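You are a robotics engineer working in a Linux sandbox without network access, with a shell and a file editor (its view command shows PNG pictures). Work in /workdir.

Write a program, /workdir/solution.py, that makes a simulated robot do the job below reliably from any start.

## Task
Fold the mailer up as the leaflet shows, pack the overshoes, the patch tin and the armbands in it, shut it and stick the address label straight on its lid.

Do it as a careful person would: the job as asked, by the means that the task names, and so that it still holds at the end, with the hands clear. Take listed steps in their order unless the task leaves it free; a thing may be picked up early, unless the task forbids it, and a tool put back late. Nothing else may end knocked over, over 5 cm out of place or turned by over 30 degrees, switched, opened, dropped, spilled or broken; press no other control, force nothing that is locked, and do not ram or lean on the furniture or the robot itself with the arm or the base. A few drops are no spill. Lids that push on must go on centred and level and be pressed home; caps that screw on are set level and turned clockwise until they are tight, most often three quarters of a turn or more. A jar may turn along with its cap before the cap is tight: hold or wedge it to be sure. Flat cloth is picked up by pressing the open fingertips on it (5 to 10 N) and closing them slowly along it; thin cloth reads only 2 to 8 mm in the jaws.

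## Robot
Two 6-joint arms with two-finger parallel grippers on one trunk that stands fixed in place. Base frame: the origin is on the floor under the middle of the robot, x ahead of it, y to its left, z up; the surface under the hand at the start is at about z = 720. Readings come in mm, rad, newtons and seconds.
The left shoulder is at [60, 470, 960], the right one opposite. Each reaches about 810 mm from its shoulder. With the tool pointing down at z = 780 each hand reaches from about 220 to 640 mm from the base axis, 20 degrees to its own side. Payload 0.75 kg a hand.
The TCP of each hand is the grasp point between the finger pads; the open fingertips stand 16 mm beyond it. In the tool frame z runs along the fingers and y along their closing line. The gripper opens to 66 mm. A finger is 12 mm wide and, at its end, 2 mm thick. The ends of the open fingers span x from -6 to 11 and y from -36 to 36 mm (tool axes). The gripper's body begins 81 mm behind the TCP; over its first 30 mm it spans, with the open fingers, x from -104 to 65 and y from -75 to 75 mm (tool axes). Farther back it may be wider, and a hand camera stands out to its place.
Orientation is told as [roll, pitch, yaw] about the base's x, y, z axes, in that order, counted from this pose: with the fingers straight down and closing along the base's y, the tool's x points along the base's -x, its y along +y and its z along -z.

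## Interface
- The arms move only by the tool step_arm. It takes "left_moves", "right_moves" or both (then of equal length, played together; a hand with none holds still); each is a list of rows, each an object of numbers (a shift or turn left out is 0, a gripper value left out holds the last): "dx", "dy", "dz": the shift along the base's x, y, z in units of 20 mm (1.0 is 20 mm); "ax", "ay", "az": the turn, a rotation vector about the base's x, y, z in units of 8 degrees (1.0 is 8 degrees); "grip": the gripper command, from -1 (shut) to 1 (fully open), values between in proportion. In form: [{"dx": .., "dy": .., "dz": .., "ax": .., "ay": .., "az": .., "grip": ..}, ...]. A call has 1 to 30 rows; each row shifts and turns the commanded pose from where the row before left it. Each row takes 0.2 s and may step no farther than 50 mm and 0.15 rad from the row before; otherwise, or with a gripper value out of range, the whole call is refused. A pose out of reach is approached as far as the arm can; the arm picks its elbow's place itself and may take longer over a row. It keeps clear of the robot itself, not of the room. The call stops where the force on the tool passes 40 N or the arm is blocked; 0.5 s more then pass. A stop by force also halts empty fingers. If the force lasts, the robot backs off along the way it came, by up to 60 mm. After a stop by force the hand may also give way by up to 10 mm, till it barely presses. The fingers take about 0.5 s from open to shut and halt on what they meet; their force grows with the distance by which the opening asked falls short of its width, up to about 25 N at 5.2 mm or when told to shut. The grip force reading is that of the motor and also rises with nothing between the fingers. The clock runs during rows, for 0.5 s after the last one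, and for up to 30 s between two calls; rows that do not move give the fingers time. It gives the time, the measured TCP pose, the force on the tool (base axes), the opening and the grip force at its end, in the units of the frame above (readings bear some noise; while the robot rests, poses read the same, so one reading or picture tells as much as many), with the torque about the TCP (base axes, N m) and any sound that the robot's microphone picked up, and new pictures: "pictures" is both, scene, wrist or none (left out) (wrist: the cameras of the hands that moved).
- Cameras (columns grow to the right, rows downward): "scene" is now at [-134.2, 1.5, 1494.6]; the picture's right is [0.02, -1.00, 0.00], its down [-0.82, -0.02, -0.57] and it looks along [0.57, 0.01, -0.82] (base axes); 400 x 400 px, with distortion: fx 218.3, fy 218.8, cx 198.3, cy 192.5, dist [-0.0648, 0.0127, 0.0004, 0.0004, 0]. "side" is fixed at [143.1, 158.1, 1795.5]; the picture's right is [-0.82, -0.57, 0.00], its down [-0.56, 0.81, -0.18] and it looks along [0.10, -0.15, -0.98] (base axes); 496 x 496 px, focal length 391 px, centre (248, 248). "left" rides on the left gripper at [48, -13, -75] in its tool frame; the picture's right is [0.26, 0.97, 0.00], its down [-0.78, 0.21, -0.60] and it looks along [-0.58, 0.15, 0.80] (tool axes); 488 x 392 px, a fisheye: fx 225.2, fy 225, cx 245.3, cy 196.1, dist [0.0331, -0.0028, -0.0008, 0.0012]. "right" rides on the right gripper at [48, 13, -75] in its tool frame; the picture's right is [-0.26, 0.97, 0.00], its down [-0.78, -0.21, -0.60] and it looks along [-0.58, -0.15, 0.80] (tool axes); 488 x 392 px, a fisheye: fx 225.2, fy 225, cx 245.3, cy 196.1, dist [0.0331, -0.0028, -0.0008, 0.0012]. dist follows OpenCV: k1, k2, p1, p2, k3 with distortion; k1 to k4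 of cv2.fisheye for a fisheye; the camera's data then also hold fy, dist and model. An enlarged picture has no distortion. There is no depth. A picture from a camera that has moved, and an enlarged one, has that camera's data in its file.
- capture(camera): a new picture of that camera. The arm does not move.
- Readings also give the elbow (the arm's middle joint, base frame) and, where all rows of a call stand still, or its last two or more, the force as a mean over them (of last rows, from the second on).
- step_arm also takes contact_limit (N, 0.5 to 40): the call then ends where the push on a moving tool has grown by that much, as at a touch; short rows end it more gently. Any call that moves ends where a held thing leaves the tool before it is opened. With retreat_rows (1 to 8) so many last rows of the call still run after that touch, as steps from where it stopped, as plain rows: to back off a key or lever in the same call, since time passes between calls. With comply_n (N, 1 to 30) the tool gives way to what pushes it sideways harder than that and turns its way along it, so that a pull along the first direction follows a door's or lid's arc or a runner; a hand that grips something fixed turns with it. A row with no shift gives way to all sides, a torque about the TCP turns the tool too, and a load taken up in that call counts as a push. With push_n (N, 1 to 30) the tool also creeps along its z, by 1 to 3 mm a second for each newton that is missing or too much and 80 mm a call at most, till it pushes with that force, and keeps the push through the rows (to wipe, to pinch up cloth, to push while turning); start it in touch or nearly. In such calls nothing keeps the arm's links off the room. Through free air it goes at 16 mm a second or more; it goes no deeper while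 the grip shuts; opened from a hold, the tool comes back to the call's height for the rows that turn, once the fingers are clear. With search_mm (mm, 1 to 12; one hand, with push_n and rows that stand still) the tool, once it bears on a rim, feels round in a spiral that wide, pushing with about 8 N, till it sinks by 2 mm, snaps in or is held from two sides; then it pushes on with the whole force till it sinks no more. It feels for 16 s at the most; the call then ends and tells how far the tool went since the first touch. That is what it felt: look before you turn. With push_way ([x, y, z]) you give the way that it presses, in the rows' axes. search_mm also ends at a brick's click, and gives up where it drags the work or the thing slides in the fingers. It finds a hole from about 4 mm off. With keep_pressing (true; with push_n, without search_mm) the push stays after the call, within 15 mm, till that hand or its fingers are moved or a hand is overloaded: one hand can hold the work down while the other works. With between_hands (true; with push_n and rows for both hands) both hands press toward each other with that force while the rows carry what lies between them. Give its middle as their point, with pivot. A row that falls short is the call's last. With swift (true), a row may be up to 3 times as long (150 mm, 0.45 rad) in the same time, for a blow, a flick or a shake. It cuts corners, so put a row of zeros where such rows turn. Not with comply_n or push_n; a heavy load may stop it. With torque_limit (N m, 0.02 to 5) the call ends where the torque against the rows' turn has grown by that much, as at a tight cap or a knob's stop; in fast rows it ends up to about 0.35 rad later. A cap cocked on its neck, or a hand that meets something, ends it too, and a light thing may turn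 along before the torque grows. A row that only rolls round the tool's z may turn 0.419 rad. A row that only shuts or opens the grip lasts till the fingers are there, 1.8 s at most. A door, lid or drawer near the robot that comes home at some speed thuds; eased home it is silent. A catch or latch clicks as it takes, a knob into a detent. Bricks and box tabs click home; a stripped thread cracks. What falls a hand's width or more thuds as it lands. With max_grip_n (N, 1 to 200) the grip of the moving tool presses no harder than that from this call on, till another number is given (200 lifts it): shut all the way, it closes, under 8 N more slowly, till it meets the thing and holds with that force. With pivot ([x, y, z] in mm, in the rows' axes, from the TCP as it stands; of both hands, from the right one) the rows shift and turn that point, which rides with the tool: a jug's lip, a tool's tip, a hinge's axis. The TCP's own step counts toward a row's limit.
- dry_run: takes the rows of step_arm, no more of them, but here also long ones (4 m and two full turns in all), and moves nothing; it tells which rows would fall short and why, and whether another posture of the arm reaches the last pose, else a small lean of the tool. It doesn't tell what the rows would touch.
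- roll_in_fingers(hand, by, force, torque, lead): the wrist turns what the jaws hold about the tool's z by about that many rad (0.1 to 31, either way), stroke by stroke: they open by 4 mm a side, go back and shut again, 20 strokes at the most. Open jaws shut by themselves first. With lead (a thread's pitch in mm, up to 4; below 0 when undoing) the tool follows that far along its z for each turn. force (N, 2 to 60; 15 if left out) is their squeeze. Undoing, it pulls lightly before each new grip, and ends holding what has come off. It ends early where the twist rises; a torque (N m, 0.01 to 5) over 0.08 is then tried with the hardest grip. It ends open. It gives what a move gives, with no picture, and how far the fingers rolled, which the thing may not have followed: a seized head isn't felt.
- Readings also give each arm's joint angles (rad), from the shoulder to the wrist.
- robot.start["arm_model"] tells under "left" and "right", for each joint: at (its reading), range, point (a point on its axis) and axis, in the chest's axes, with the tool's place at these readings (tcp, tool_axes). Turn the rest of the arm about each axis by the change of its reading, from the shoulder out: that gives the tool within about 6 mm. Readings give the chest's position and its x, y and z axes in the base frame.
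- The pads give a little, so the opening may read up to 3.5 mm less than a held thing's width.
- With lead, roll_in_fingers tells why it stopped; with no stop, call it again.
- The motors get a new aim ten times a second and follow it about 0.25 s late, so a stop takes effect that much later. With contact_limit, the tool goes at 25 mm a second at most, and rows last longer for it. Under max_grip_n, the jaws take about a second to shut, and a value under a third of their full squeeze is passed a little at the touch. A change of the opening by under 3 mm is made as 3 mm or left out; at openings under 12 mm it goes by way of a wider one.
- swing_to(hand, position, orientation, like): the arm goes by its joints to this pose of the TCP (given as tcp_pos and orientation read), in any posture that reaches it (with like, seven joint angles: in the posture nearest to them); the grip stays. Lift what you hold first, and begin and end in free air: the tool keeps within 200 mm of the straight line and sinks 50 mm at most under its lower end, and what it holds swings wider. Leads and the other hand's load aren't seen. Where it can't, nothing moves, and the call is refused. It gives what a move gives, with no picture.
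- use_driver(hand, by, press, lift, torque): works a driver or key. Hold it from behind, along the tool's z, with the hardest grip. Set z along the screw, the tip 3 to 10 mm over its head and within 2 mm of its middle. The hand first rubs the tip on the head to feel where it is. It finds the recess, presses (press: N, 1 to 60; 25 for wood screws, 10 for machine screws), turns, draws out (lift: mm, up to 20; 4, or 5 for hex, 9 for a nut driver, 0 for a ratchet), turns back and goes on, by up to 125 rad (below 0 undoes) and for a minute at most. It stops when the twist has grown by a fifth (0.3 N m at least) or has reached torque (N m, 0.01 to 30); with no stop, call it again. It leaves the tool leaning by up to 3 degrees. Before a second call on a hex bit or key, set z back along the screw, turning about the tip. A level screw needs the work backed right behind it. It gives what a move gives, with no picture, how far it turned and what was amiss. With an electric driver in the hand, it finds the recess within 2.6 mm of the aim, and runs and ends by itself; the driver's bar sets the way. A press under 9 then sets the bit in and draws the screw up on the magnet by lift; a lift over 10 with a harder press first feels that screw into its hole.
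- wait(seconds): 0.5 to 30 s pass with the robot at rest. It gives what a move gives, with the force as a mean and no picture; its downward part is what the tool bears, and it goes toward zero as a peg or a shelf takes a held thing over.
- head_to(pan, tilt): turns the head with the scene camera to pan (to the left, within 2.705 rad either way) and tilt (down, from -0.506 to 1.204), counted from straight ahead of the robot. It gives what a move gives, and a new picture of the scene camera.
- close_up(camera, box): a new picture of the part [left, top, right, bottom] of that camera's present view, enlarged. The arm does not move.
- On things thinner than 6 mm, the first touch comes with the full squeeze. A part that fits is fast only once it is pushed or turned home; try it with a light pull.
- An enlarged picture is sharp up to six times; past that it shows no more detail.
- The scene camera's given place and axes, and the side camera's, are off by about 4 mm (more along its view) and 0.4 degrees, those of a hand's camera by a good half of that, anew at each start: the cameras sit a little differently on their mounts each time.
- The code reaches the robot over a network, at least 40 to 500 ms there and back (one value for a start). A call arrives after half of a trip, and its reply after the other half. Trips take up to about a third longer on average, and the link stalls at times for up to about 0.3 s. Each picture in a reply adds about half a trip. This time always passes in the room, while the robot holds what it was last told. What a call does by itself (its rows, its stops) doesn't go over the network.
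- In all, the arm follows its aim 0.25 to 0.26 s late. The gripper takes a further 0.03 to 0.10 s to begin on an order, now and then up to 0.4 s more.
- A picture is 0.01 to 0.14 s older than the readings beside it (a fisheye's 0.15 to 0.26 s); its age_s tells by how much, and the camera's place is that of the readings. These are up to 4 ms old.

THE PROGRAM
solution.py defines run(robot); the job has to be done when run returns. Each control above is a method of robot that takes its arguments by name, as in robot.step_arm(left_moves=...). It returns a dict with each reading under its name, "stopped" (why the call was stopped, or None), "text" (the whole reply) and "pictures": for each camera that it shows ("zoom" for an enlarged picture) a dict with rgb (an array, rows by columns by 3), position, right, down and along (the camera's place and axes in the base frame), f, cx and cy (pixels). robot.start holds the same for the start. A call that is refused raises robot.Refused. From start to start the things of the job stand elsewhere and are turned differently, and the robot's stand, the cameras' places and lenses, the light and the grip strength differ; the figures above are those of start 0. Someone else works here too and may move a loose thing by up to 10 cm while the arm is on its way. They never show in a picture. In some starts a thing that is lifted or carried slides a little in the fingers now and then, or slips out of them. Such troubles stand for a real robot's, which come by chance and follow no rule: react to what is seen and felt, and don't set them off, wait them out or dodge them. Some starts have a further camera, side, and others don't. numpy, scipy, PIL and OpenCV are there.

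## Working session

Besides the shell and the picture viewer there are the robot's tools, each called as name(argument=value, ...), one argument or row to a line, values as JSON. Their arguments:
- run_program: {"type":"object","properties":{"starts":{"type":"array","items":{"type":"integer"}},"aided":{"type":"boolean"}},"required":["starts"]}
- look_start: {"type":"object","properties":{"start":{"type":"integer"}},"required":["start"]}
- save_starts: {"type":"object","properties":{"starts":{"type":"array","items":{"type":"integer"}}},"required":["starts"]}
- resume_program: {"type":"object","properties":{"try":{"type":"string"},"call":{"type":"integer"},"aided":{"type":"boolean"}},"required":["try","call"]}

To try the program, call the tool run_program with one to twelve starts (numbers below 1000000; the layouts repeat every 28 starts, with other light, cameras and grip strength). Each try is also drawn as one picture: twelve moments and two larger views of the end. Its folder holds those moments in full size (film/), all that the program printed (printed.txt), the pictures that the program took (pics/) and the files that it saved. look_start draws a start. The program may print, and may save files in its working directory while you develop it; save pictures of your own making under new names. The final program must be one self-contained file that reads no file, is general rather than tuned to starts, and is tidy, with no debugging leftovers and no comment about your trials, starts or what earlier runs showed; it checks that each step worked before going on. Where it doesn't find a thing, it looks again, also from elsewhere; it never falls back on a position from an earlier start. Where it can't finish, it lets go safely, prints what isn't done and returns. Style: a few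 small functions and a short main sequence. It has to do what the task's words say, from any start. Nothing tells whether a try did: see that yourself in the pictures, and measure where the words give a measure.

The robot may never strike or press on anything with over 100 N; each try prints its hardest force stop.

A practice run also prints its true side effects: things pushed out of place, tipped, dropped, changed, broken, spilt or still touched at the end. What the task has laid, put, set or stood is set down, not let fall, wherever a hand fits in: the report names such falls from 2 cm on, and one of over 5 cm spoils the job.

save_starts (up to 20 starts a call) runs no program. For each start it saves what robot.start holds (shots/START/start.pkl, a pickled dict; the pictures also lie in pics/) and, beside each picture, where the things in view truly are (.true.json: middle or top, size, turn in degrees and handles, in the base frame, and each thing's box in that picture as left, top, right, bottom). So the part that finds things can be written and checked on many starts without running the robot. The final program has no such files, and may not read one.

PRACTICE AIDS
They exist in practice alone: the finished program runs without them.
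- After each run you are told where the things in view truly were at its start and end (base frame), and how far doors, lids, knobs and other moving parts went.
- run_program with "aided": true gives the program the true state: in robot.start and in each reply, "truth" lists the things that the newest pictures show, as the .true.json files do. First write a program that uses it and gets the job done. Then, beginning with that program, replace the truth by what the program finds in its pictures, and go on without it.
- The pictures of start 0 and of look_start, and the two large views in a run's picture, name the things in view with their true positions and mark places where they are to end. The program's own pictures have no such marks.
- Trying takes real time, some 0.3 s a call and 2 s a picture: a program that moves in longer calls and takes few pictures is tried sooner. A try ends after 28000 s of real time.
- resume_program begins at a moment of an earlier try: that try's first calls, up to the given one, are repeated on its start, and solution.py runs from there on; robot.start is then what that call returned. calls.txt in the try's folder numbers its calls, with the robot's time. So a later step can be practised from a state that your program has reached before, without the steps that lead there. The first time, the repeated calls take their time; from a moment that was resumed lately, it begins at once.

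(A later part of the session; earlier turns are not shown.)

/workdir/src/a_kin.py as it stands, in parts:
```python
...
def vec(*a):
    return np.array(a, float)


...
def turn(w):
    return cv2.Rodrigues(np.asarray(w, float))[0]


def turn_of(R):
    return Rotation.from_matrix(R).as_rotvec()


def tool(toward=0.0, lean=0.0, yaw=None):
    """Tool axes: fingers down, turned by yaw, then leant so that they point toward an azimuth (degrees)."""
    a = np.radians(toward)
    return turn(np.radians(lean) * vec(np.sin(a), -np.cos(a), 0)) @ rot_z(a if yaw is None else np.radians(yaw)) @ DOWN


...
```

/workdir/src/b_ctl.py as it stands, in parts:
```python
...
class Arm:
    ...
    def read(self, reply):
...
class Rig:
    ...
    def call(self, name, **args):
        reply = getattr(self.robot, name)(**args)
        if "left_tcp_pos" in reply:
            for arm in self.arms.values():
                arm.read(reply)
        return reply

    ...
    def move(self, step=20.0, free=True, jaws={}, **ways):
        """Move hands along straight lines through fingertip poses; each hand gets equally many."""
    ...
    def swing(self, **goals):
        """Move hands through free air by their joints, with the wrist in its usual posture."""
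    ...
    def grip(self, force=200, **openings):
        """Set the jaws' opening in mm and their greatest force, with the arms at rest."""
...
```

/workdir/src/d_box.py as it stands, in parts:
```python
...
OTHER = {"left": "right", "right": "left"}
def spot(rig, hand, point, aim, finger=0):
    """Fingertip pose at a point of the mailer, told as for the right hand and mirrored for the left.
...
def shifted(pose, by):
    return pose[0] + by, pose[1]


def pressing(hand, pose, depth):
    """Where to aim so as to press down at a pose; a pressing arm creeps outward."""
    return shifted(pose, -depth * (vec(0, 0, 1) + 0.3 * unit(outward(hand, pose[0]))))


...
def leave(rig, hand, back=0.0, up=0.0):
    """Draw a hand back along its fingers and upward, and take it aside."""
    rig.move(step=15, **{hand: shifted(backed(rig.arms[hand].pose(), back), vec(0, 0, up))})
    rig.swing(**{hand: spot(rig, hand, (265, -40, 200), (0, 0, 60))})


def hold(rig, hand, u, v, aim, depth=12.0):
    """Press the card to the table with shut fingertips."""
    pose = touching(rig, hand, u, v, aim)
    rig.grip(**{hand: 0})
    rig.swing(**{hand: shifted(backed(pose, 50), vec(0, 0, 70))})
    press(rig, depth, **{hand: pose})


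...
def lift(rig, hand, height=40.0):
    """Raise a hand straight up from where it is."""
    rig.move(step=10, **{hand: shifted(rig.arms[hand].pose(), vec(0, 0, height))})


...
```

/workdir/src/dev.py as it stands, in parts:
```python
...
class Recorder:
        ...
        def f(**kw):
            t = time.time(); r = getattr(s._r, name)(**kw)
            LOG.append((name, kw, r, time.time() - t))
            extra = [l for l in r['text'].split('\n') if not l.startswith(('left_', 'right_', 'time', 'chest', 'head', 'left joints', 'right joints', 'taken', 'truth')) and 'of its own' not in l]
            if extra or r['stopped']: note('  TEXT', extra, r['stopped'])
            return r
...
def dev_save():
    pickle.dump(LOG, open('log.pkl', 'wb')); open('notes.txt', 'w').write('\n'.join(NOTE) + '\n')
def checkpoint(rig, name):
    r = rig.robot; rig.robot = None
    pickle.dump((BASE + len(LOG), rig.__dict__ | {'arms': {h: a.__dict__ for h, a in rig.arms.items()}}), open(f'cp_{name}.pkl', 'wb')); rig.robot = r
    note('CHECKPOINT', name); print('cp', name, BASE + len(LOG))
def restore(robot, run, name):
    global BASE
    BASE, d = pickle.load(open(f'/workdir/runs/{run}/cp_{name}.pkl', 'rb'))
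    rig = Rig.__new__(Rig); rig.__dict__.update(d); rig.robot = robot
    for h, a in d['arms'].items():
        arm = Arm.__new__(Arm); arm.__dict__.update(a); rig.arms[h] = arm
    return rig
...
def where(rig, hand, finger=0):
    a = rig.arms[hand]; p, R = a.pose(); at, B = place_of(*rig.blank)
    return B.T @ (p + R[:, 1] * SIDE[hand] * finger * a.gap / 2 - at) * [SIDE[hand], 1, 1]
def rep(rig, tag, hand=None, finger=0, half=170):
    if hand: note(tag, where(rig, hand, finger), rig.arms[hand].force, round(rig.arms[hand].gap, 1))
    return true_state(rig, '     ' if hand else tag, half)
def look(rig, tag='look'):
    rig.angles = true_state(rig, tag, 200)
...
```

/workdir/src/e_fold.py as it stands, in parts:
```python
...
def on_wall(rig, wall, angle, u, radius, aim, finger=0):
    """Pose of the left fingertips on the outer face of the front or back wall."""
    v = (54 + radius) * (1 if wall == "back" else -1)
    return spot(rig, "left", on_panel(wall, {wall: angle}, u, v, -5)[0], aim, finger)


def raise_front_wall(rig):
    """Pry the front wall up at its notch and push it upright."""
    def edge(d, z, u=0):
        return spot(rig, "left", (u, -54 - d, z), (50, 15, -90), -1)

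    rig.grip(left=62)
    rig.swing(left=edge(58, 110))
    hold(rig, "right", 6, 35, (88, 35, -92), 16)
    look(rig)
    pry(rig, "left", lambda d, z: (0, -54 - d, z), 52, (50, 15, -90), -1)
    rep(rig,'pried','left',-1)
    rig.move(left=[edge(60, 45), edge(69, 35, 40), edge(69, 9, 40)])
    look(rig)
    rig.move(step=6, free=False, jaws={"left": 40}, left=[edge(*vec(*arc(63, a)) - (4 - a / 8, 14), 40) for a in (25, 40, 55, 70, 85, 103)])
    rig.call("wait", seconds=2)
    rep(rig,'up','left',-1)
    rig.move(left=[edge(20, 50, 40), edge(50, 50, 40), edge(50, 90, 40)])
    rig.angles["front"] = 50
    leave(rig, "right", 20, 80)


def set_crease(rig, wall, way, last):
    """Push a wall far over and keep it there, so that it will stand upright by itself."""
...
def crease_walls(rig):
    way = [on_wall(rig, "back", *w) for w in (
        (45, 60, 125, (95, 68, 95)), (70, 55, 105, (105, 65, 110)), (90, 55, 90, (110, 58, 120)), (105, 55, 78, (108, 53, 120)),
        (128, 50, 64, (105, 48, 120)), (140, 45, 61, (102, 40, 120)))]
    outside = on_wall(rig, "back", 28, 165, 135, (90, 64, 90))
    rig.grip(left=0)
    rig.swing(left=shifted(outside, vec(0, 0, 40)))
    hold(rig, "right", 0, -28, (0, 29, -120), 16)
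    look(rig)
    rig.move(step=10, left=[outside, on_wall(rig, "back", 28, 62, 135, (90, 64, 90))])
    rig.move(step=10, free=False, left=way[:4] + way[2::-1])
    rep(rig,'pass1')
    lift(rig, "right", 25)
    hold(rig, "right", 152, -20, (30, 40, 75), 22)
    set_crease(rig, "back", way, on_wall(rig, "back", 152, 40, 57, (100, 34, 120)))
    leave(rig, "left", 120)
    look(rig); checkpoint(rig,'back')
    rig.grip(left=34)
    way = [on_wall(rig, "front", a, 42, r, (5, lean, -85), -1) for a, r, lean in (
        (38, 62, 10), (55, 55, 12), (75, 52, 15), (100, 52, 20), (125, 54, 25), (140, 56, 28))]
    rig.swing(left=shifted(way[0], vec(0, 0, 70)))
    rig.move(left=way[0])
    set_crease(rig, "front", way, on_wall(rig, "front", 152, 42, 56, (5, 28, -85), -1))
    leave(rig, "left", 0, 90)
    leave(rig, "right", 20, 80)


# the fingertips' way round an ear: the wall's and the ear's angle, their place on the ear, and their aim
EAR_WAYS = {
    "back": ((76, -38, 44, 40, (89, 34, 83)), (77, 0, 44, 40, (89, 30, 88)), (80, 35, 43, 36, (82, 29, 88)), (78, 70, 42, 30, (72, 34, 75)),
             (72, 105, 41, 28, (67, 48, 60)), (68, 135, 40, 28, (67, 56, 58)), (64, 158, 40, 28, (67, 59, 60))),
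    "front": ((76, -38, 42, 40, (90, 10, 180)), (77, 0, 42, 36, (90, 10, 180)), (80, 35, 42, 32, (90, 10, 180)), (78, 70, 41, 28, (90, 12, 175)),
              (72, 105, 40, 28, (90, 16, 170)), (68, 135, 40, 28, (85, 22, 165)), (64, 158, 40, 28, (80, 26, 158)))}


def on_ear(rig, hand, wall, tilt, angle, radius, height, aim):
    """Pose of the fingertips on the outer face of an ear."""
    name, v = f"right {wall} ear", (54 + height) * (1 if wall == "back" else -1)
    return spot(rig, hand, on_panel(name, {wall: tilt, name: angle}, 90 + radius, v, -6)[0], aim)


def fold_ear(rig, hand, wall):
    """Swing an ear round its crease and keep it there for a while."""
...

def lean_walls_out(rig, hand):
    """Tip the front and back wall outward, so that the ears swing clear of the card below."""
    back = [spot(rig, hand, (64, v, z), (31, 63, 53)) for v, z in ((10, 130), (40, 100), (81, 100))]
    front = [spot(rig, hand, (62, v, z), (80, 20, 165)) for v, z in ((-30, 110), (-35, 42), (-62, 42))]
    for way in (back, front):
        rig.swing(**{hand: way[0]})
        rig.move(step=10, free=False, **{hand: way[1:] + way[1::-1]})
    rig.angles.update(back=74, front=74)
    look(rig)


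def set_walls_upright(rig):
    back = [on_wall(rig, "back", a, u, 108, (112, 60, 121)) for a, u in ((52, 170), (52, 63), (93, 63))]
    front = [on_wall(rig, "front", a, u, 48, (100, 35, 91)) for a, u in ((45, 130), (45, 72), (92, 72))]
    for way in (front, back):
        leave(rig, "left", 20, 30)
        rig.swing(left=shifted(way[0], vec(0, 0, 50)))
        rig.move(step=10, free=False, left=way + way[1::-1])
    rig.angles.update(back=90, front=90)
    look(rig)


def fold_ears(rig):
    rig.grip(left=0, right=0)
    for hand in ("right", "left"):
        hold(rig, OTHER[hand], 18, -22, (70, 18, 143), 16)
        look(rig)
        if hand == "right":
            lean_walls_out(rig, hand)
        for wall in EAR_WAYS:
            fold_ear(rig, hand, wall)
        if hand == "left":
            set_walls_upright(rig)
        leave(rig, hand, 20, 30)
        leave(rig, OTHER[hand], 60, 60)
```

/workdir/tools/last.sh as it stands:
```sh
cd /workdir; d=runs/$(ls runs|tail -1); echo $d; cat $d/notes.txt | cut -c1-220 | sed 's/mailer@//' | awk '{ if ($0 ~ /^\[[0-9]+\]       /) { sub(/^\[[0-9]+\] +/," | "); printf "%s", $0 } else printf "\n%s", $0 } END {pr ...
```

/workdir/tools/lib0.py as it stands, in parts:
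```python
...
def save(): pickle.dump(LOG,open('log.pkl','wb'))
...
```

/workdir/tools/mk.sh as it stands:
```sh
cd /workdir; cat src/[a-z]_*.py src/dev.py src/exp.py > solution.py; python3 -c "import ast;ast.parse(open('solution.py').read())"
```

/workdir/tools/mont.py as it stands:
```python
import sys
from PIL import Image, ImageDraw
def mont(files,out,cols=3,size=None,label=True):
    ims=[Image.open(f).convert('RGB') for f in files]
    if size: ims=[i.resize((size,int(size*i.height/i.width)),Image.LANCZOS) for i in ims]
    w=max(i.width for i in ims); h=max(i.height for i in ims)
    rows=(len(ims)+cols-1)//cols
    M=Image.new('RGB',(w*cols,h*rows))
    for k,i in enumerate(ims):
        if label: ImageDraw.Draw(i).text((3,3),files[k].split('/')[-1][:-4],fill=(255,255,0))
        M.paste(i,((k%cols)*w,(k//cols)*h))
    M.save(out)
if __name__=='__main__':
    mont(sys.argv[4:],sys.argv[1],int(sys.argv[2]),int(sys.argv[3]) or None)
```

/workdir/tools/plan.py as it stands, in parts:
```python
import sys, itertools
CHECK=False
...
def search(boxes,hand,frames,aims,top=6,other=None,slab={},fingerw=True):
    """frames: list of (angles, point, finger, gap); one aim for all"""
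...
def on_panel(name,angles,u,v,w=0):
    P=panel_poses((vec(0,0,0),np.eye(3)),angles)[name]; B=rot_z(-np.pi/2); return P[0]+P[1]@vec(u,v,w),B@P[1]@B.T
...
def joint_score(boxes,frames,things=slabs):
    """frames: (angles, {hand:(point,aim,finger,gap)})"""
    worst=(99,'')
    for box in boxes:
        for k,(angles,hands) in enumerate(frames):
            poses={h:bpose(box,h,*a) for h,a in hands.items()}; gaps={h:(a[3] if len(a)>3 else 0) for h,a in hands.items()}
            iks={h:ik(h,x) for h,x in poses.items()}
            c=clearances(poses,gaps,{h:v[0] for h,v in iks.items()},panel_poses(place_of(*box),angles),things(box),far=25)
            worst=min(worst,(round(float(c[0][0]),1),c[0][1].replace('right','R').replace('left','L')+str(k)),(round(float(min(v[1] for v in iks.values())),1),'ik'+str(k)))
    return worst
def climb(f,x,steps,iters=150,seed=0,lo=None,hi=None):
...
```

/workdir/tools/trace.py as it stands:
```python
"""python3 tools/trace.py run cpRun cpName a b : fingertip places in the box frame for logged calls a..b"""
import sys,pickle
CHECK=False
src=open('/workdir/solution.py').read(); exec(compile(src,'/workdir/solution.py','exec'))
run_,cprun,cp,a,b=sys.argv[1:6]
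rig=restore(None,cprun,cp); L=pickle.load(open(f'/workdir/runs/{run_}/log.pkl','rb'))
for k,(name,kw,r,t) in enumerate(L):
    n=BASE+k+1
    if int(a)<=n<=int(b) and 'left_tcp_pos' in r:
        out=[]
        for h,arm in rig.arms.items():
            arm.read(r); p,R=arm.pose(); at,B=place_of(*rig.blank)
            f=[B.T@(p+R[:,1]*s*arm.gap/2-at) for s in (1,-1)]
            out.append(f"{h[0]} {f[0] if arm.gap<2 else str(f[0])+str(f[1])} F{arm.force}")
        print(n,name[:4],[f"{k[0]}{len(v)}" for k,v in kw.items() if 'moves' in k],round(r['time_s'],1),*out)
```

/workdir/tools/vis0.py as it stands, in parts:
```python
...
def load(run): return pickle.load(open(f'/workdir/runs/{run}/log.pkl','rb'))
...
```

```bash
cd /workdir && sh tools/last.sh | cut -c1-200; cat runs/$(ls runs|tail -1)/printed.txt | tail -3
```

```text
runs/031_start9

[99]   CLEAR press:664<hold:682 {'R d405-R top': 4, 'R d405-R outer': 5, 'R d405-R inner': 6}
[101] look bawa=36 frwa=1 Rwato=1 [380.0, 29.0, 721.0],-90.0,0
[104] pried [  0.  -96.4  25.3] [-11.7   2.8  -8.9] 63.8 | frwa=10 bawa=36 Rouwa=1 Rwato=1 Louwa=1 [388.0, 29.0, 727.0],-91.0,6
[107] look bawa=36 Rwato=1 [388.0, 28.0, 721.0],-91.0,0
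[109] up [ 39.  -36.4  49.7] [-7.2  9.   2.9] 39.1 | bawa=36 Rwato=1 [387.0, 28.0, 721.0],-91.0,0
[115] look bawa=35 [384.0, 26.0, 721.0],-91.0,0
[115] CHECKPOINT front1
[124] look Lliwi=2 bawa=35 [385.0, 27.0, 721.0],-91.0,0
[128] pass1 Lliwi=4 li=3 bawa=62 tufl=-1 [387.0, 25.0, 721.0],-93.0,0
[134] over [49.5 13.4 49.5] [13.2 -2.7 -4.7] 0.0 | Rwato=1 Rouwa=1 Rfrea=1 bawa=118 Lliwi=20 li=1 [371.0, 20.0, 723.0],-87.0,1
[136] 12 [39.4 30.6 28.4] [-7.   9.1  8.6] 0.0 | Rwato=1 bawa=134 Rfrea=1 li=-1 Lliwi=3 [371.0, 20.0, 721.0],-87.0,0
[138] 20 [40.9 31.4 24.8] [ 18.  -10.9   7.1] 0.0 | Rwato=1 bawa=137 Rfrea=1 Lbaea=-2 Rbaea=-3 li=-5 [371.0, 20.0, 721.0],-87.0,0
[140] 26 [41.1 30.2 24. ] [ 20.4 -11.1   9.1] 0.0 | Rwato=1 bawa=139 Rfrea=1 Lbaea=-5 Rbaea=-5 li=-8 [370.0, 20.0, 721.0],-87.0,0
[142] 30 [41.9 28.9 23.5] [ 21.2 -12.   11.1] 0.0 | Rwato=1 bawa=140 Rfrea=1 Lbaea=-7 Rbaea=-7 li=-9 [369.0, 21.0, 722.0],-87.0,0
[144] held [41.8 29.1 23. ] [14.6 -7.6 11.9] 0.0 | Rwato=1 bawa=141 Rfrea=1 Lbaea=-10 Rbaea=-10 li=-11 [368.0, 22.0, 721.0],-86.0,0
[146] eased [43.8 30.5 28.8] [  3.   -3.7 -14.6] 0.0 | Rwato=2 Rouwa=2 bawa=124 Rfrea=2 Lbaea=-1 Rbaea=-2 li=4 Lliwi=14 [364.0, 24.0, 725.0],-85.0,2
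[147]   CLEAR set_crease:795<crease_walls:813 {'L fish-L wing': 0}
[151] look Rwato=2 Rinwa=1 Rfrea=1 Rbaea=-1 bawa=82 li=1 [382.0, 25.0, 722.0],-90.0,0
[151] CHECKPOINT back
[155] over [36.5  2.  49. ] [-6.5  8.7  5.1] 33.9 | Rwato=2 Rinwa=1 Rfrea=1 bawa=82 li=1 Lbaea=-1 Lliwi=3 [381.0, 25.0, 722.0],-90.0,0
[157] 12 [42.9  8.  28.8] [-7.1 10.7  5.3] 33.9 | Rwato=2 Rinwa=1 Rfrea=1 bawa=82 Lbaea=-1 li=1 [381.0, 24.0, 722.0],-90.0,0
[159] 20 [42.4  8.7 20.9] [-7.  10.9  5.3] 33.9 | Rwato=2 Rinwa=1 Rfrea=1 bawa=82 Lbaea=-1 [381.0, 24.0, 722.0],-90.0,0
[161] 26 [40.2  6.5 14. ] [-5.9 11.8  5.6] 33.9 | Rwato=2 Rinwa=1 Rfrea=1 bawa=82 Lbaea=-1 [381.0, 24.0, 722.0],-90.0,0
[163] 30 [41.5  8.3 10.4] [-2.5 -1.4  6.1] 34.2 | Rwato=2 Rinwa=1 Rfrea=1 bawa=82 Lbaea=-1 [381.0, 24.0, 722.0],-90.0,0
[165] held [41.5  8.4 10.1] [-2.7 -1.2  7.9] 33.9 | Rwato=2 Rinwa=1 Rfrea=1 bawa=82 Lbaea=-1 [381.0, 24.0, 721.0],-90.0,0
[167] eased [40.4  9.8 22.9] [-0.9  2.1 -7.5] 33.9 | Rwato=2 Rinwa=1 Rfrea=1 bawa=82 Lbaea=-1 li=1 [381.0, 24.0, 722.0],-90.0,0
[174] look Lliwi=3 Rinwa=1 Rwato=2 [378.0, 18.0, 722.0],-90.0,0
[174] CHECKPOINT walls
[180] look bawa=79 Lbaea=-1 Rfrea=1 Lliwi=3 [378.0, 18.0, 721.0],-90.0,0
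[186] look bawa=76 Rfrea=1 Lbaea=-1 [379.0, 17.0, 721.0],-90.0,0
[189]   TEXT ['stops so far: 1, the hardest at 40 N', 'stopped in row 24 (right hand): the force on the tool passed its limit at 40 N (the readings are from after the stop); the commanded pose is now 
  File "solution.py", line 224, in play
    raise Trouble("the arm was stopped: " + str(reply["stopped"] or "out of reach"))
<run_path>.Trouble: the arm was stopped: stopped in row 24 (right hand): the force on the tool passed its limit at 40 N (the readings are from after the stop); the commanded pose is now the measured one
```

```bash
cd /workdir && python3 tools/trace.py 031_start9 029_start9 dragged 99 106 | cut -c1-150;  python3 tools/trace.py 031_start9 031_start9 walls 0 0; python3 - <<'EOF'
import pickle,sys
L=pickle.load(open('/workdir/runs/031_start9/log.pkl','rb'))
for k,(n,kw,r,t) in enumerate(L):
    if n=='close_up' and 95+k in (101,105,186): print(95+k, r['text'][:150])
EOF
python3 tools/trace.py 031_start9 029_start9 dragged 185 190 | cut -c1-150; ls runs/031_start9/film runs/031_start9/pics | tr '\n' ' '
```

```text
99 step ['r6'] 168.9 r [ 5.2 37.  10.5] F[-12.  -11.6   5.9] l [   1.9 -114.7  111.1][  1.5 -53.2 121.5] F[ 1.8 -2.  -5.8]
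100 step ['r4'] 170.4 r [ 5.7 36.9  6. ] F[ 2.2  2.7 14.1] l [   2.2 -114.3  111.6][  1.7 -52.9 122.1] F[ 1.5 -3.  -5.2]
102 step ['l7'] 172.7 r [ 5.6 37.   5.9] F[ 1.   1.  14.8] l [  -2.  -113.4    8.3][ -3.  -51.9  18.5] F[-5.5 11.5  5.3]
103 step ['l8'] 175.0 r [ 6.3 38.6  5.9] F[-1.  -1.6 14.5] l [   1.8 -103.9    0.7][  2.3 -40.9  10.9] F[-19.9  18.   14.9]
104 step ['l11'] 178.0 r [ 7.  42.6  8.1] F[-0.1 -1.5 15. ] l [ -1.4 -95.1  25.3][ -1.3 -31.9  34.5] F[-11.7   2.8  -8.9]
106 step ['l7'] 180.3 r [ 7.7 42.3  6.2] F[ 0.3  0.4 13.1] l [ -43.5 -113.8   10.4][-43.4 -52.4  20.7] F[-5.   9.8  5.4]
101 3.20 times; it has an f, cx and cy of its own
105 3.76 times; it has an f, cx and cy of its own
186 3.20 times; it has an f, cx and cy of its own
185 step ['r20'] 359.1 r [ 80.6 -37.7  97.9] F[-2.1 -2.2 -8.8] l [ -8.9 -22.9   2.5] F[-6.8 10.7 25.5]
187 step ['r12'] 362.5 r [152.4  30.5 104.5] F[15.4  9.5 -4.8] l [ -8.9 -22.8   2.5] F[-6.  11.3 26.7]
188 step ['r12'] 365.6 r [135.6  90.3  30.3] F[3.9 1.5 4.6] l [ -8.8 -22.7   2.5] F[-6.  10.7 25.8]
189 step ['r27'] 371.0 r [134.9  61.   37.3] F[10.5  4.2 -6.5] l [-12.6 -17.5   3.4] F[-0.3  2.8  0.7]
runs/031_start9/film: 00_161s.png 01_170s.png 02_190s.png 03_201s.png 04_212s.png 05_236s.png 06_249s.png 07_288s.png 08_308s.png 09_326s.png 10_366s.png 11_371s.png  runs/031_start9/pics: 123_zoom.json 123_zoom.png 131_zoom.json 131_zoom.png 135_zoom.json 135_zoom.png 138_zoom.json 138_zoom.png 141_zoom.json 141_zoom.png 148_zoom.json 148_zoom.png 159_zoom.json 159_zoom.png 164_zoom.json 164_zoom.png 172_zoom.json 172_zoom.png 174_zoom.json 174_zoom.png 176_zoom.json 176_zoom.png 178_zoom.json 178_zoom.png 180_zoom.json 180_zoom.png 183_zoom.json 183_zoom.png 185_zoom.json 185_zoom.png 189_zoom.json 189_zoom.png 195_zoom.json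 195_zoom.png 197_zoom.json 197_zoom.png 199_zoom.json 199_zoom.png 201_zoom.json 201_zoom.png 203_zoom.json 203_zoom.png 206_zoom.json 206_zoom.png 208_zoom.json 208_zoom.png 215_zoom.json 215_zoom.png 221_zoom.json 221_zoom.png 228_zoom.json 228_zoom.png 
```

```bash
cd /workdir && R=runs/031_start9; python3 tools/mont.py /tmp/m.png 3 400 $R/pics/135_zoom.png $R/pics/172_zoom.png $R/pics/228_zoom.png; python3 - <<'EOF'
from PIL import Image
a=Image.open('/tmp/m.png'); f=Image.open('/workdir/runs/031_start9/film.png'); print(f.size)
b=Image.open('/workdir/runs/031_start9/film/11_371s.png'); print(b.size)
M=Image.new('RGB',(1200,800)); M.paste(a,(0,0)); M.paste(f.crop((700,600,1220,1000)),(0,400)); M.paste(b.crop((160,120,290,220)).resize((520,400),Image.LANCZOS),(540,400)); M.save('/tmp/m.png')
EOF
```

```text
(1280, 1000)
(640, 400)
```

View /tmp/m.png

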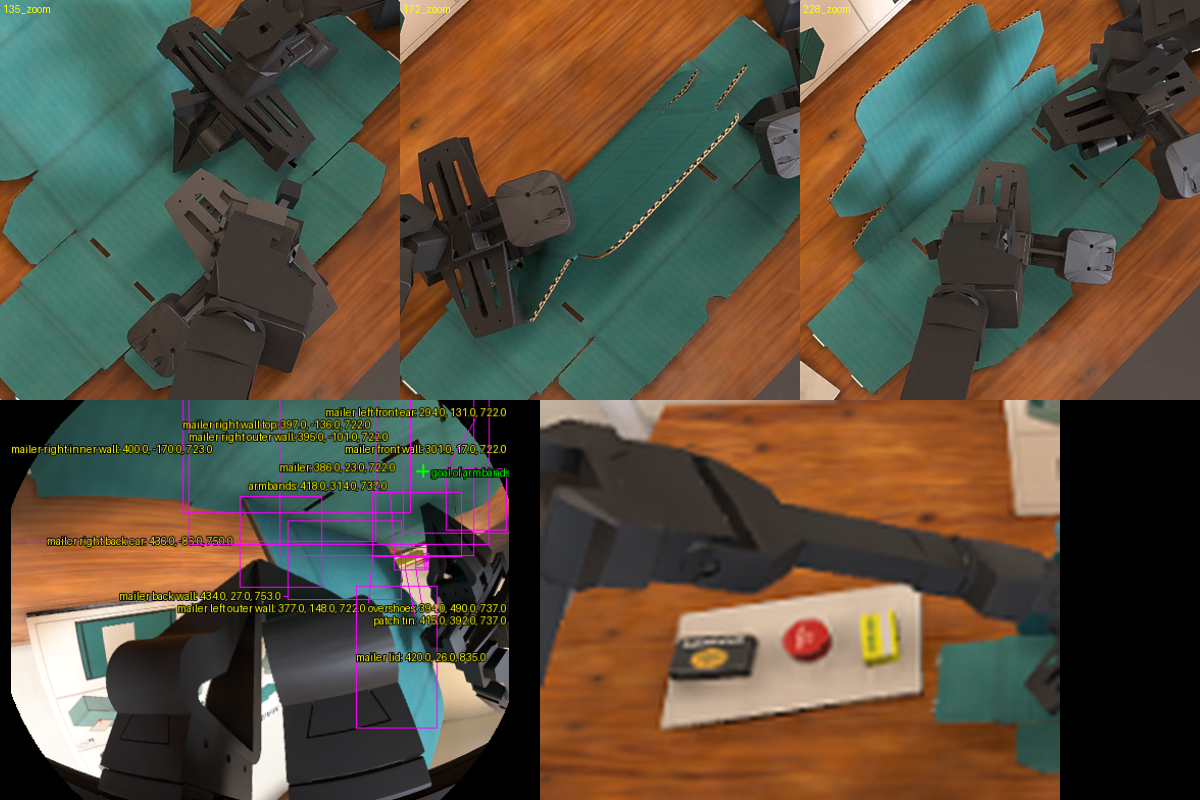

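```bash
cd /workdir && cat > src/exp.py <<'EOF'
def run(robot):
    robot=Recorder(robot); rig=restore(robot,'031_start9','walls')
    try:
        hand='right'; wall='back'
        rig.grip(left=0, right=0)
        hold(rig, OTHER[hand], 18, -22, (70, 18, 143), 16); look(rig)
        back = [spot(rig, hand, (64, v, z), (31, 63, 53)) for v, z in ((10, 130), (40, 100), (90, 100))]
        rig.swing(right=back[0]); rig.move(step=10, free=False, right=back[1:]); rep(rig,'nudged',hand); rig.move(right=back[1::-1]); look(rig)
        over = [on_ear(rig, hand, wall, tilt, angle, 50, 62, aim) for tilt, angle, _, _, aim in EAR_WAYS[wall][2::-1]]
        rig.swing(**{hand: shifted(over[0], vec(0, 0, 50))})
        rig.move(step=15, **{hand: over + [on_ear(rig, hand, wall, *EAR_WAYS[wall][0])]}); look(rig); checkpoint(rig,'behind')
        for a in (-10,5,15,25,35,50,65):
            rig.move(step=6, free=False, right=on_ear(rig, hand, wall, 76, a, 44, 36, (89,30,88))); T=rep(rig,a,hand,half=90)
            if T['back']>97: break
        rig.move(right=on_ear(rig, hand, wall, 76, -20, 44, 36, (89,30,88))); rep(rig,'back',hand)
    except Exception: traceback.print_exc()
    finally: dev_save()
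EOF
sh tools/mk.sh
```

```text
(no output)
```

resume_program(
  try="031_start9",
  call=174,
  aided=true,
)

```text
start 9: the program ran to its end; ended at 366 s after 28 calls; force stops 0; side effects: mailer is still touched; picture: runs/032_start9/film.png
truly, at the start (base frame, mm): mailer middle [333.0, 29.0, 721.0], turned -91.0 degrees; overshoes middle [394.0, 490.0, 737.0], turned 93.0 degrees; mailer inside top [337.0, 29.0, 723.0], turned -91.0 degrees; patch tin middle [415.0, 392.0, 737.0], turned 9.0 degrees; armbands middle [418.0, 314.0, 737.0], turned 14.0 degrees; address label middle [368.0, -263.0, 795.0], turned -118.0 degrees; mailer front wall middle [247.0, 30.0, 721.0], turned to 0.0 degrees (shut 90.0, open 0.0); mailer right front ear middle [247.0, -83.0, 721.0], turned to -0.0 degrees (shut 90.0, open 0.0); small order board middle [408.0, 406.0, 724.0], turned 9.0 degrees; mailer right outer wall middle [331.0, -96.0, 721.0], turned to -0.0 degrees (shut 90.0, open 0.0); mailer back wall middle [418.0, 29.0, 721.0], turned to -0.0 degrees (shut 90.0, open 0.0); mailer left front ear middle [250.0, 144.0, 721.0], turned to -0.0 degrees (shut 90.0, open 0.0); mailer left outer wall middle [334.0, 154.0, 721.0], turned to -0.0 degrees (shut 90.0, open 0.0); mailer right wall top middle [331.0, -130.0, 721.0], turned to 0.0 degrees (shut 90.0, open 0.0); mailer right back ear middle [416.0, -85.0, 721.0], turned to 0.0 degrees (shut 90.0, open 0.0); mailer left wall top middle [334.0, 189.0, 721.0], turned to 0.0 degrees (shut 90.0, open 0.0)
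truly, at the end (base frame, mm): mailer middle [379.0, 17.0, 721.0], turned -90.0 degrees; overshoes middle [394.0, 490.0, 737.0], turned 93.0 degrees; mailer inside top [383.0, 17.0, 723.0], turned -90.0 degrees; patch tin middle [415.0, 392.0, 737.0], turned 9.0 degrees; armbands middle [418.0, 314.0, 737.0], turned 14.0 degrees; address label middle [368.0, -263.0, 795.0], turned -118.0 degrees; mailer right back ear middle [435.0, -97.0, 752.0], turned to 4.7 degrees (shut 90.0, open 0.0); mailer front wall middle [294.0, 18.0, 722.0], turned to 0.1 degrees (shut 90.0, open 0.0); mailer right lid wing middle [449.0, -88.0, 836.0], turned to -1.0 degrees (shut 90.0, open 0.0); mailer back wall middle [438.0, 17.0, 753.0], turned to 82.0 degrees (shut 90.0, open 0.0); mailer right outer wall middle [378.0, -108.0, 721.0], turned to 0.0 degrees (shut 90.0, open 0.0); mailer right wall top middle [378.0, -143.0, 722.0], turned to 1.8 degrees (shut 90.0, open 0.0); mailer left outer wall middle [380.0, 142.0, 722.0], turned to 0.1 degrees (shut 90.0, open 0.0); mailer left front ear middle [296.0, 131.0, 722.0], turned to 0.1 degrees (shut 90.0, open 0.0); mailer right inner wall middle [378.0, -177.0, 723.0], turned to 0.9 degrees (shut 90.0, open 0.0); mailer left back ear middle [439.0, 131.0, 751.0], turned to -1.3 degrees (shut 90.0, open 0.0)
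truly, parts that move: mailer front wall turns from 90 (shut) to 0 (open) degrees: 0 at the start, 0 to 10.2 on the way, 0.1 at the end; mailer right front ear turns from 90 (shut) to 0 (open) degrees: -0 at the start, -0 to 1.6 on the way, 1.1 at the end; mailer right outer wall turns from 90 (shut) to 0 (open) degrees: -0 at the start, -1.6 to 1.7 on the way, 0 at the end; mailer back wall turns from 90 (shut) to 0 (open) degrees: -0 at the start, -0 to 140.9 on the way, 82 at the end; mailer left front ear turns from 90 (shut) to 0 (open) degrees: -0 at the start, -0 to 0.1 on the way, 0.1 at the end; mailer left outer wall turns from 90 (shut) to 0 (open) degrees: -0 at the start, -0.3 to 0.8 on the way, 0.1 at the end; mailer right wall top turns from 90 (shut) to 0 (open) degrees: 0 at the start, 0 to 2.7 on the way, 1.8 at the end; mailer right back ear turns from 90 (shut) to 0 (open) degrees: 0 at the start, -9.8 to 17.4 on the way, 4.7 at the end
cp behind 188
```

```bash
cd /workdir && sh tools/last.sh | cut -c1-200; cat runs/$(ls runs|tail -1)/printed.txt | tail -3
```

```text
runs/032_start9

[180] look bawa=79 Lbaea=-1 Rfrea=1 Lliwi=3 [378.0, 18.0, 721.0],-90.0,0
[182] nudged [63.8 88.2 95.1] [-10.4 -10.3   7.1] 0.0 | bawa=69 tufl=-1 Lbaea=-1 [379.0, 17.0, 721.0],-90.0,0
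[185] look bawa=69 Lbaea=-1 [379.0, 17.0, 721.0],-90.0,0
[188] look bawa=69 Rwato=2 Rinwa=1 Lbaea=-1 [379.0, 17.0, 721.0],-90.0,0
[188] CHECKPOINT behind
[189] -10 [133.9  76.2  31. ] [16.4  7.9 -7.3] 0.0 | Rbaea=3 Rwato=2 bawa=71 Rinwa=1 Lbaea=-1 [379.0, 17.0, 721.0],-90.0,0
[191] 5 [135.9  65.5  33.8] [16.1  8.3 -8. ] 0.0 | Rbaea=5 Rwato=2 bawa=80 Rinwa=1 Lbaea=-1 [379.0, 17.0, 721.0],-90.0,0
[193] 15 [136.1  58.4  34.6] [15.8  7.8 -8.1] 0.0 | Rbaea=8 Rwato=2 bawa=86 Rinwa=1 Lbaea=-1 [379.0, 17.0, 721.0],-90.0,0
[195] 25 [134.8  51.5  37.2] [16.7  7.  -8.8] 0.0 | Rbaea=12 Rwato=2 bawa=90 Rinwa=1 Lbaea=-1 [379.0, 17.0, 721.0],-90.0,0
[197] 35 [132.6  45.5  39.6] [15.4  6.2 -8.9] 0.0 | Rbaea=14 Rwato=2 bawa=95 Rinwa=1 Lbaea=-1 [379.0, 17.0, 721.0],-90.0,0
[199] 50 [130.2  40.5  40.1] [ 16.    3.5 -10.7] 0.0 | Rbaea=17 Rwato=2 bawa=98 Rinwa=1 [379.0, 17.0, 721.0],-90.0,0
[201] back [131.   81.   30.4] [-15.3  -8.5   4.5] 0.0 | Rbaea=5 Rliwi=-1 bawa=82 Rwato=2 Rinwa=1 Lbaea=-1 [379.0, 17.0, 721.0],-90.0,0
cp behind 188
```

```bash
cd /workdir
cat >> tools/plan.py <<'EOF'
def tune(boxes,mk,way,steps,lo,hi,iters=400,cap=18,seed=0,things=slabs,smooth=0.01):
    """way: rows (fixed..., free...) with the last three an aim; steps/lo/hi for every column (0 = fixed). mk(row_without_aim, R) -> frames"""
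    rng=np.random.default_rng(seed); A=np.array(way,float); n=len(A); steps=np.array(steps,float)
    def seg(A,k):
        R0,R1=tool(*A[k,-3:]),tool(*A[k+1,-3:]); w=turn_of(R1@R0.T); worst=(99,''); tot=0
        for t in ((0,.5,1) if k==n-2 else (0,.5)):
            sc=joint_score(boxes,mk(*(A[k,:-3]+t*(A[k+1,:-3]-A[k,:-3])),turn(t*w)@R0),things); worst=min(worst,sc); tot+=max(0,cap-sc[0])**2
        return tot+smooth*(np.degrees(np.linalg.norm(w))**2+((A[k,:-3]-A[k+1,:-3])[steps[:-3]>0]**2).sum()),worst
    S=[seg(A,k) for k in range(n-1)]
    for it in range(iters):
        c=np.array([s[0] for s in S])+1; k=min(n-1,rng.choice(n-1,p=c/c.sum())+rng.integers(2)); a,b=max(0,k-rng.integers(2)*rng.integers(3)),min(n,k+1+rng.integers(2)*rng.integers(3))
        B=A.copy(); B[a:b]+=np.round(rng.normal(size=len(steps))*steps*rng.choice([.4,1,2])*(rng.random(len(steps))<.7)); B=np.where(steps>0,np.clip(B,lo,hi),A)
        ks=range(max(0,a-1),min(n-1,b)); new={j:seg(B,j) for j in ks}
        if sum(v[0] for v in new.values())<sum(S[j][0] for j in ks):
            A=B
            for j in ks: S[j]=new[j]
    print(', '.join(str(tuple(int(x) for x in r[:-3])+(tuple(int(x) for x in r[-3:]),)) for r in A)); print([(round(s[1][0]),s[1][1]) for s in S])
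EOF
cat > /tmp/p5.py <<'EOF'
exec(open('/workdir/tools/plan.py').read())
import sys
boxes=[(384,40,-90),(378,-25,-90)]
def mk(b,u,r,R):
    p=on_panel('back',{'back':b},u,54+r,-5)[0]
    return [({'back':max(62,b+d),'front':50,'left wing':0},{'left':(p,R)}) for d in (0,-5)][:1 if b<70 else 2]
way=[(55,55,120,100,65,105),(75,55,115,105,63,115),(90,55,110,110,58,120),(105,55,100,108,53,120),(120,50,86,105,48,120),(133,45,70,102,42,120),(143,40,58,100,36,120),(153,40,57,100,32,120)]
if sys.argv[1]=='b': way=[w[:5]+(w[5]+30,) for w in way]
tune(boxes,mk,way,[0,5,0,7,4,10],[0,10,0,60,10,-270],[0,72,0,170,75,270],iters=450,cap=22)
EOF
time (python3 /tmp/p5.py a > /tmp/o1 & python3 /tmp/p5.py b > /tmp/o2; wait); cat /tmp/o1 /tmp/o2
```

```text
(55, 71, 120, (104, 54, 140)), (75, 72, 115, (114, 53, 145)), (90, 72, 110, (119, 49, 142)), (105, 69, 100, (125, 46, 137)), (120, 70, 86, (124, 46, 134)), (133, 67, 70, (123, 38, 131)), (143, 65, 58, (119, 35, 127)), (153, 63, 57, (126, 32, 127))
[(27, 'ik0'), (26, 'L fish-L wing1'), (24, 'L d405-flap1'), (25, 'L d405-flap1'), (28, 'L rail-L wing1'), (29, 'L rail-L wing1'), (35, 'ik0')]
(55, 72, 120, (106, 49, 144)), (75, 72, 115, (113, 52, 143)), (90, 69, 110, (120, 49, 147)), (105, 68, 100, (123, 47, 147)), (120, 64, 86, (121, 40, 150)), (133, 62, 70, (119, 37, 153)), (143, 59, 58, (118, 31, 156)), (153, 57, 57, (110, 29, 155))
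[(26, 'ik0'), (25, 'L fish-L wing1'), (26, 'L d405-flap1'), (23, 'L d405-flap1'), (22, 'L d405-flap1'), (26, 'L rail-L wing1'), (40, 'ik0')]
real	0m27.654s
user	0m54.388s
sys	0m0.140s
```

```bash
cd /workdir && python3 - <<'EOF'
s=open('tools/plan.py').read()
s=s.replace("""            worst=min(worst,(round(float(c[0][0]),1),c[0][1].replace('right','R')""","""            c=[x for x in c if not any(re.search(p,x[1]) for p in IGNORE)] or [(30,'far')]
            worst=min(worst,(round(float(c[0][0]),1),c[0][1].replace('right','R')""")
s=s.replace("import sys, itertools","import sys, itertools, re\nIGNORE=[]")
open('tools/plan.py','w').write(s)
EOF
cat > /tmp/p1.py <<'EOF'
exec(open('/workdir/tools/plan.py').read())
boxes=[(382,45,-90),(382,-20,-90)]
def f(x):
    H=((x[3],x[4],6),tuple(x[:3]),0,0); R=(x[5],x[7],-90)
    return joint_score(boxes,[({'back':37,'front':f},{'right':H,'left':((u,v,z),R,-1,g)}) for f,u,v,z,g in ((100,x[6],-42,48,40),(40,0,-84,32,62),(0,0,-114,0,62))])
for v in (5,14): climb(f,[99,32,-101,10,v,55,45,17],[6,4,8,3,0,4,5,2],250,lo=[60,10,-180,-5,v,30,25,12],hi=[130,55,180,12,v,62,65,20])
EOF
cat > /tmp/p5.py <<'EOF'
exec(open('/workdir/tools/plan.py').read())
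import sys
IGNORE+=['^left .*-(lid|back|front|left|flap|top|table|GOODS)(?! (rail|fish))']
boxes=[(384,40,-90),(368,-25,-90)]
H=((25,-15,6),(90,25,-90),0,30)
for wall,way in (("back",[(84,-36,44,38,89,34,83),(85,0,44,38,89,30,88),(86,35,43,34,82,29,88),(85,70,42,30,72,34,75),(80,105,41,28,67,48,60),(72,135,40,28,67,56,58),(67,158,40,28,67,59,60)]),
  ("front",[(84,-36,42,38,90,10,180),(85,0,42,34,90,10,180),(86,35,42,30,90,10,180),(85,70,41,28,90,12,175),(80,105,40,28,90,16,170),(72,135,40,28,85,22,165),(67,158,40,28,80,26,158)])):
  if wall!=sys.argv[1]: continue
  def mk(b,a,r,z,R):
    name=f'right {wall} ear'; p=on_panel(name,{wall:b,name:a},90+r,(54+z)*(1 if wall=='back' else -1),-6)[0]
    return [({'back':84,'front':84,'right front ear':-20,'right back ear':90,wall:b+d,name:max(a,-21)},{'right':(p,R),'left':H}) for d in (-3,3)]
  tune(boxes,mk,way,[0,0,0,0,7,4,10],[0,0,0,0,0,0,-270],[0,0,0,0,170,75,270],iters=300,cap=18)
EOF
time ((python3 /tmp/p1.py;python3 /tmp/p5.py front) > /tmp/o1 & python3 /tmp/p5.py back > /tmp/o2; wait); cat /tmp/o1 /tmp/o2
```

```text
[102, 36, -103, 12, 5, 58, 53, 19] (16.0, 'L finger-R fish1')
[109, 32, -109, 12, 14, 52, 55, 19] (16.8, 'R rail-R back ear0')
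(84, -36, 42, 38, (94, 9, 178)), (85, 0, 42, 34, (119, 6, 178)), (86, 35, 42, 30, (112, 8, 178)), (85, 70, 41, 28, (104, 8, 180)), (80, 105, 40, 28, (105, 8, 179)), (72, 135, 40, 28, (103, 10, 181)), (67, 158, 40, 28, (101, 11, 181))
[(18, 'R d405-deck0'), (28, 'R d405-deck0'), (34, 'ik0'), (18, 'R fish-R wing0'), (19, 'R fish-lid0'), (20, 'R rail-L fish0')]
(84, -36, 44, 38, (107, 34, 98)), (85, 0, 44, 38, (77, 29, 81)), (86, 35, 43, 34, (75, 28, 91)), (85, 70, 42, 30, (70, 37, 79)), (80, 105, 41, 28, (69, 48, 62)), (72, 135, 40, 28, (67, 56, 63)), (67, 158, 40, 28, (67, 59, 60))
[(8, 'R d405-flap0'), (6, 'R d405-flap1'), (12, 'R d405-R wing1'), (13, 'R fish-FEEDER0'), (18, 'R stalk-FEEDER0'), (16, 'R rail-R front ear0')]
real	1m20.390s
user	1m59.352s
sys	0m2.576s
```

```bash
cd /workdir && python3 - <<'EOF'
s=open('src/e_fold.py').read()
s=s.replace('(50, 15, -90)','(58, 19, -90)').replace('hold(rig, "right", 6, 35, (88, 35, -92), 16)','hold(rig, "right", 8, 5, (102, 36, -103), 20)')
s=s.replace('52, (58, 19, -90), -1)','52, (58, 19, -90), -1, push=13)').replace(', 40), edge(69, 9, 40)',', 52), edge(69, 9, 52)').replace('(4 - a / 8, 14), 40)','(4 - a / 8, 14), 52)').replace('[edge(20, 50, 40), edge(50, 50, 40), edge(50, 90, 40)]','[edge(20, 50, 52), edge(50, 50, 52), edge(50, 90, 52)]')
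a=s.index('    way = [on_wall(rig, "back", *w)'); b=s.index('    leave(rig, "left", 120)')
s=s[:a]+'''    def way():
        return [on_wall(rig, "back", *w) for w in (
            (50, 66, 122, (102, 55, 130)), (75, 66, 115, (113, 52, 143)), (90, 64, 110, (120, 49, 147)), (105, 62, 100, (123, 47, 147)),
            (120, 60, 86, (121, 40, 150)), (133, 58, 70, (119, 37, 153)), (143, 56, 58, (118, 31, 156)))]

    outside = on_wall(rig, "back", 28, 165, 135, (90, 64, 90))
    rig.grip(left=0)
    rig.swing(left=shifted(outside, vec(0, 0, 40)))
    hold(rig, "right", 0, -28, (0, 29, -120), 16)
    look(rig)
    rig.move(step=10, left=[outside, on_wall(rig, "back", 28, 66, 135, (90, 64, 90))])
    rig.move(step=10, free=False, left=way()[:4])
    rig.call("wait", seconds=2)
    rig.move(step=15, left=way()[2::-1])
    lift(rig, "right", 25)
    hold(rig, "right", 152, -20, (30, 40, 75), 22)
    look(rig)
    set_crease(rig, "back", way(), on_wall(rig, "back", 152, 55, 57, (110, 29, 155)))
'''+s[b:]
a=s.index('EAR_WAYS = {'); b=s.index('def on_ear')
s=s[:a]+'''EAR_WAYS = {
    "back": ((84, -36, 44, 38, (104, 34, 95)), (85, 0, 44, 38, (80, 30, 82)), (86, 35, 43, 34, (75, 29, 88)), (85, 70, 42, 30, (70, 37, 79)),
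             (80, 105, 41, 28, (69, 48, 62)), (72, 135, 40, 28, (67, 56, 63)), (67, 158, 40, 28, (67, 59, 60))),
    "front": tuple((tilt, angle, 41, height, (100, 9, 180)) for tilt, angle, height in (
        (84, -36, 38), (85, 0, 34), (86, 35, 30), (85, 70, 28), (80, 105, 28), (72, 135, 28), (67, 158, 28)))}


'''+s[b:]
a=s.index('def lean_walls_out'); b=s.index('def set_walls_upright')
s=s[:a]+'''def brace(rig, hand):
    """Press the base down with a hand that also keeps the front and back wall from tipping inward."""
    way = [spot(rig, hand, point, (90, 25, -90)) for point in ((60, -52, 140), (32, -40, 55), (25, -27, 20), (25, -15, 12), (25, -15, 5))]
    rig.grip(**{hand: 0})
    rig.swing(**{hand: way[0]})
    rig.move(step=12, **{hand: way[1:3]})
    rig.move(step=4, jaws={hand: 30}, **{hand: way[3]})
    rig.move(step=6, free=False, **{hand: pressing(hand, way[4], 16)})
    return way


'''+s[b:]
a=s.index('def fold_ears')
s=s[:a]+'''def fold_ears(rig):
    for hand in ("right", "left"):
        way = brace(rig, OTHER[hand])
        look(rig)
        rig.grip(**{hand: 0})
        for wall in EAR_WAYS:
            fold_ear(rig, hand, wall)
        leave(rig, hand, 20, 30)
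        rig.move(step=10, jaws={OTHER[hand]: 0}, **{OTHER[hand]: way[3]})
        rig.move(**{OTHER[hand]: way[2::-1]})
        leave(rig, OTHER[hand])
'''
open('src/e_fold.py','w').write(s)
EOF
python3 tools/fake.py "
rig.blank=place_at(rig,382); rig.angles={'back':38}
raise_front_wall(rig); crease_walls(rig); rig.blank=rig.blank-[8,0,0]; fold_ears(rig)"
cat > src/exp.py <<'EOF'
def run(robot):
    robot=Recorder(robot); rig=restore(robot,'029_start9','dragged')
    try:
        raise_front_wall(rig); look(rig); checkpoint(rig,'front1')
        assert rig.angles['front']>25
        crease_walls(rig); look(rig); checkpoint(rig,'walls')
        fold_ears(rig); look(rig); checkpoint(rig,'ears')
    except Exception: print(traceback.format_exc()[-400:])
    finally: dev_save()
EOF
sh tools/mk.sh
```

```text
press:664<hold:682 R d405-R inner 0@0x6; R d405-R top 0@3x6; R d405-table 2@0x6; R fish-label feeder 4@12x1; R leant -10@27x1; R d405-R front ear 3@27x1; R d405-front 4@27x1
pry:719<raise_front_wall:770 L fish-R rail 6@0x3
brace:864<fold_ears:882 L rail-L wing 0@0x6; L rail-lid 0@0x6; R rail-R wing 0@0x6; R rail-lid 0@0x6
brace:865<fold_ears:882 L rail-L wing 0@0x6; L rail-lid 0@0x6; L rail-back 6@0x6; L rail-L front ear 2@0x6; R rail-lid 0@0x6; R rail-R wing 0@0x6; R rail-back 6@0x6; R rail-R front ear 2@0x6
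fold_ear:850<fold_ears:886 R d405-flap 4@0x6; R d405-R wing 2@0x6; R rail-R wing 5@0x6; L d405-flap 4@0x6; L d405-L wing 2@0x6; L rail-L wing 5@0x6
fold_ears:888 L rail-L wing 0@0x6; L rail-lid 0@0x6; R rail-lid 0@0x6; R rail-R wing 0@0x6
crease_walls:810 L leant -7@20x2
leave:673<crease_walls:827 R fish-label feeder 4@12x1
crease_walls:811 L leant -6@20x1
press:663<hold:682 R leant -9@27x1
lift:709<crease_walls:814 R leant -6@27x1
time 241
```

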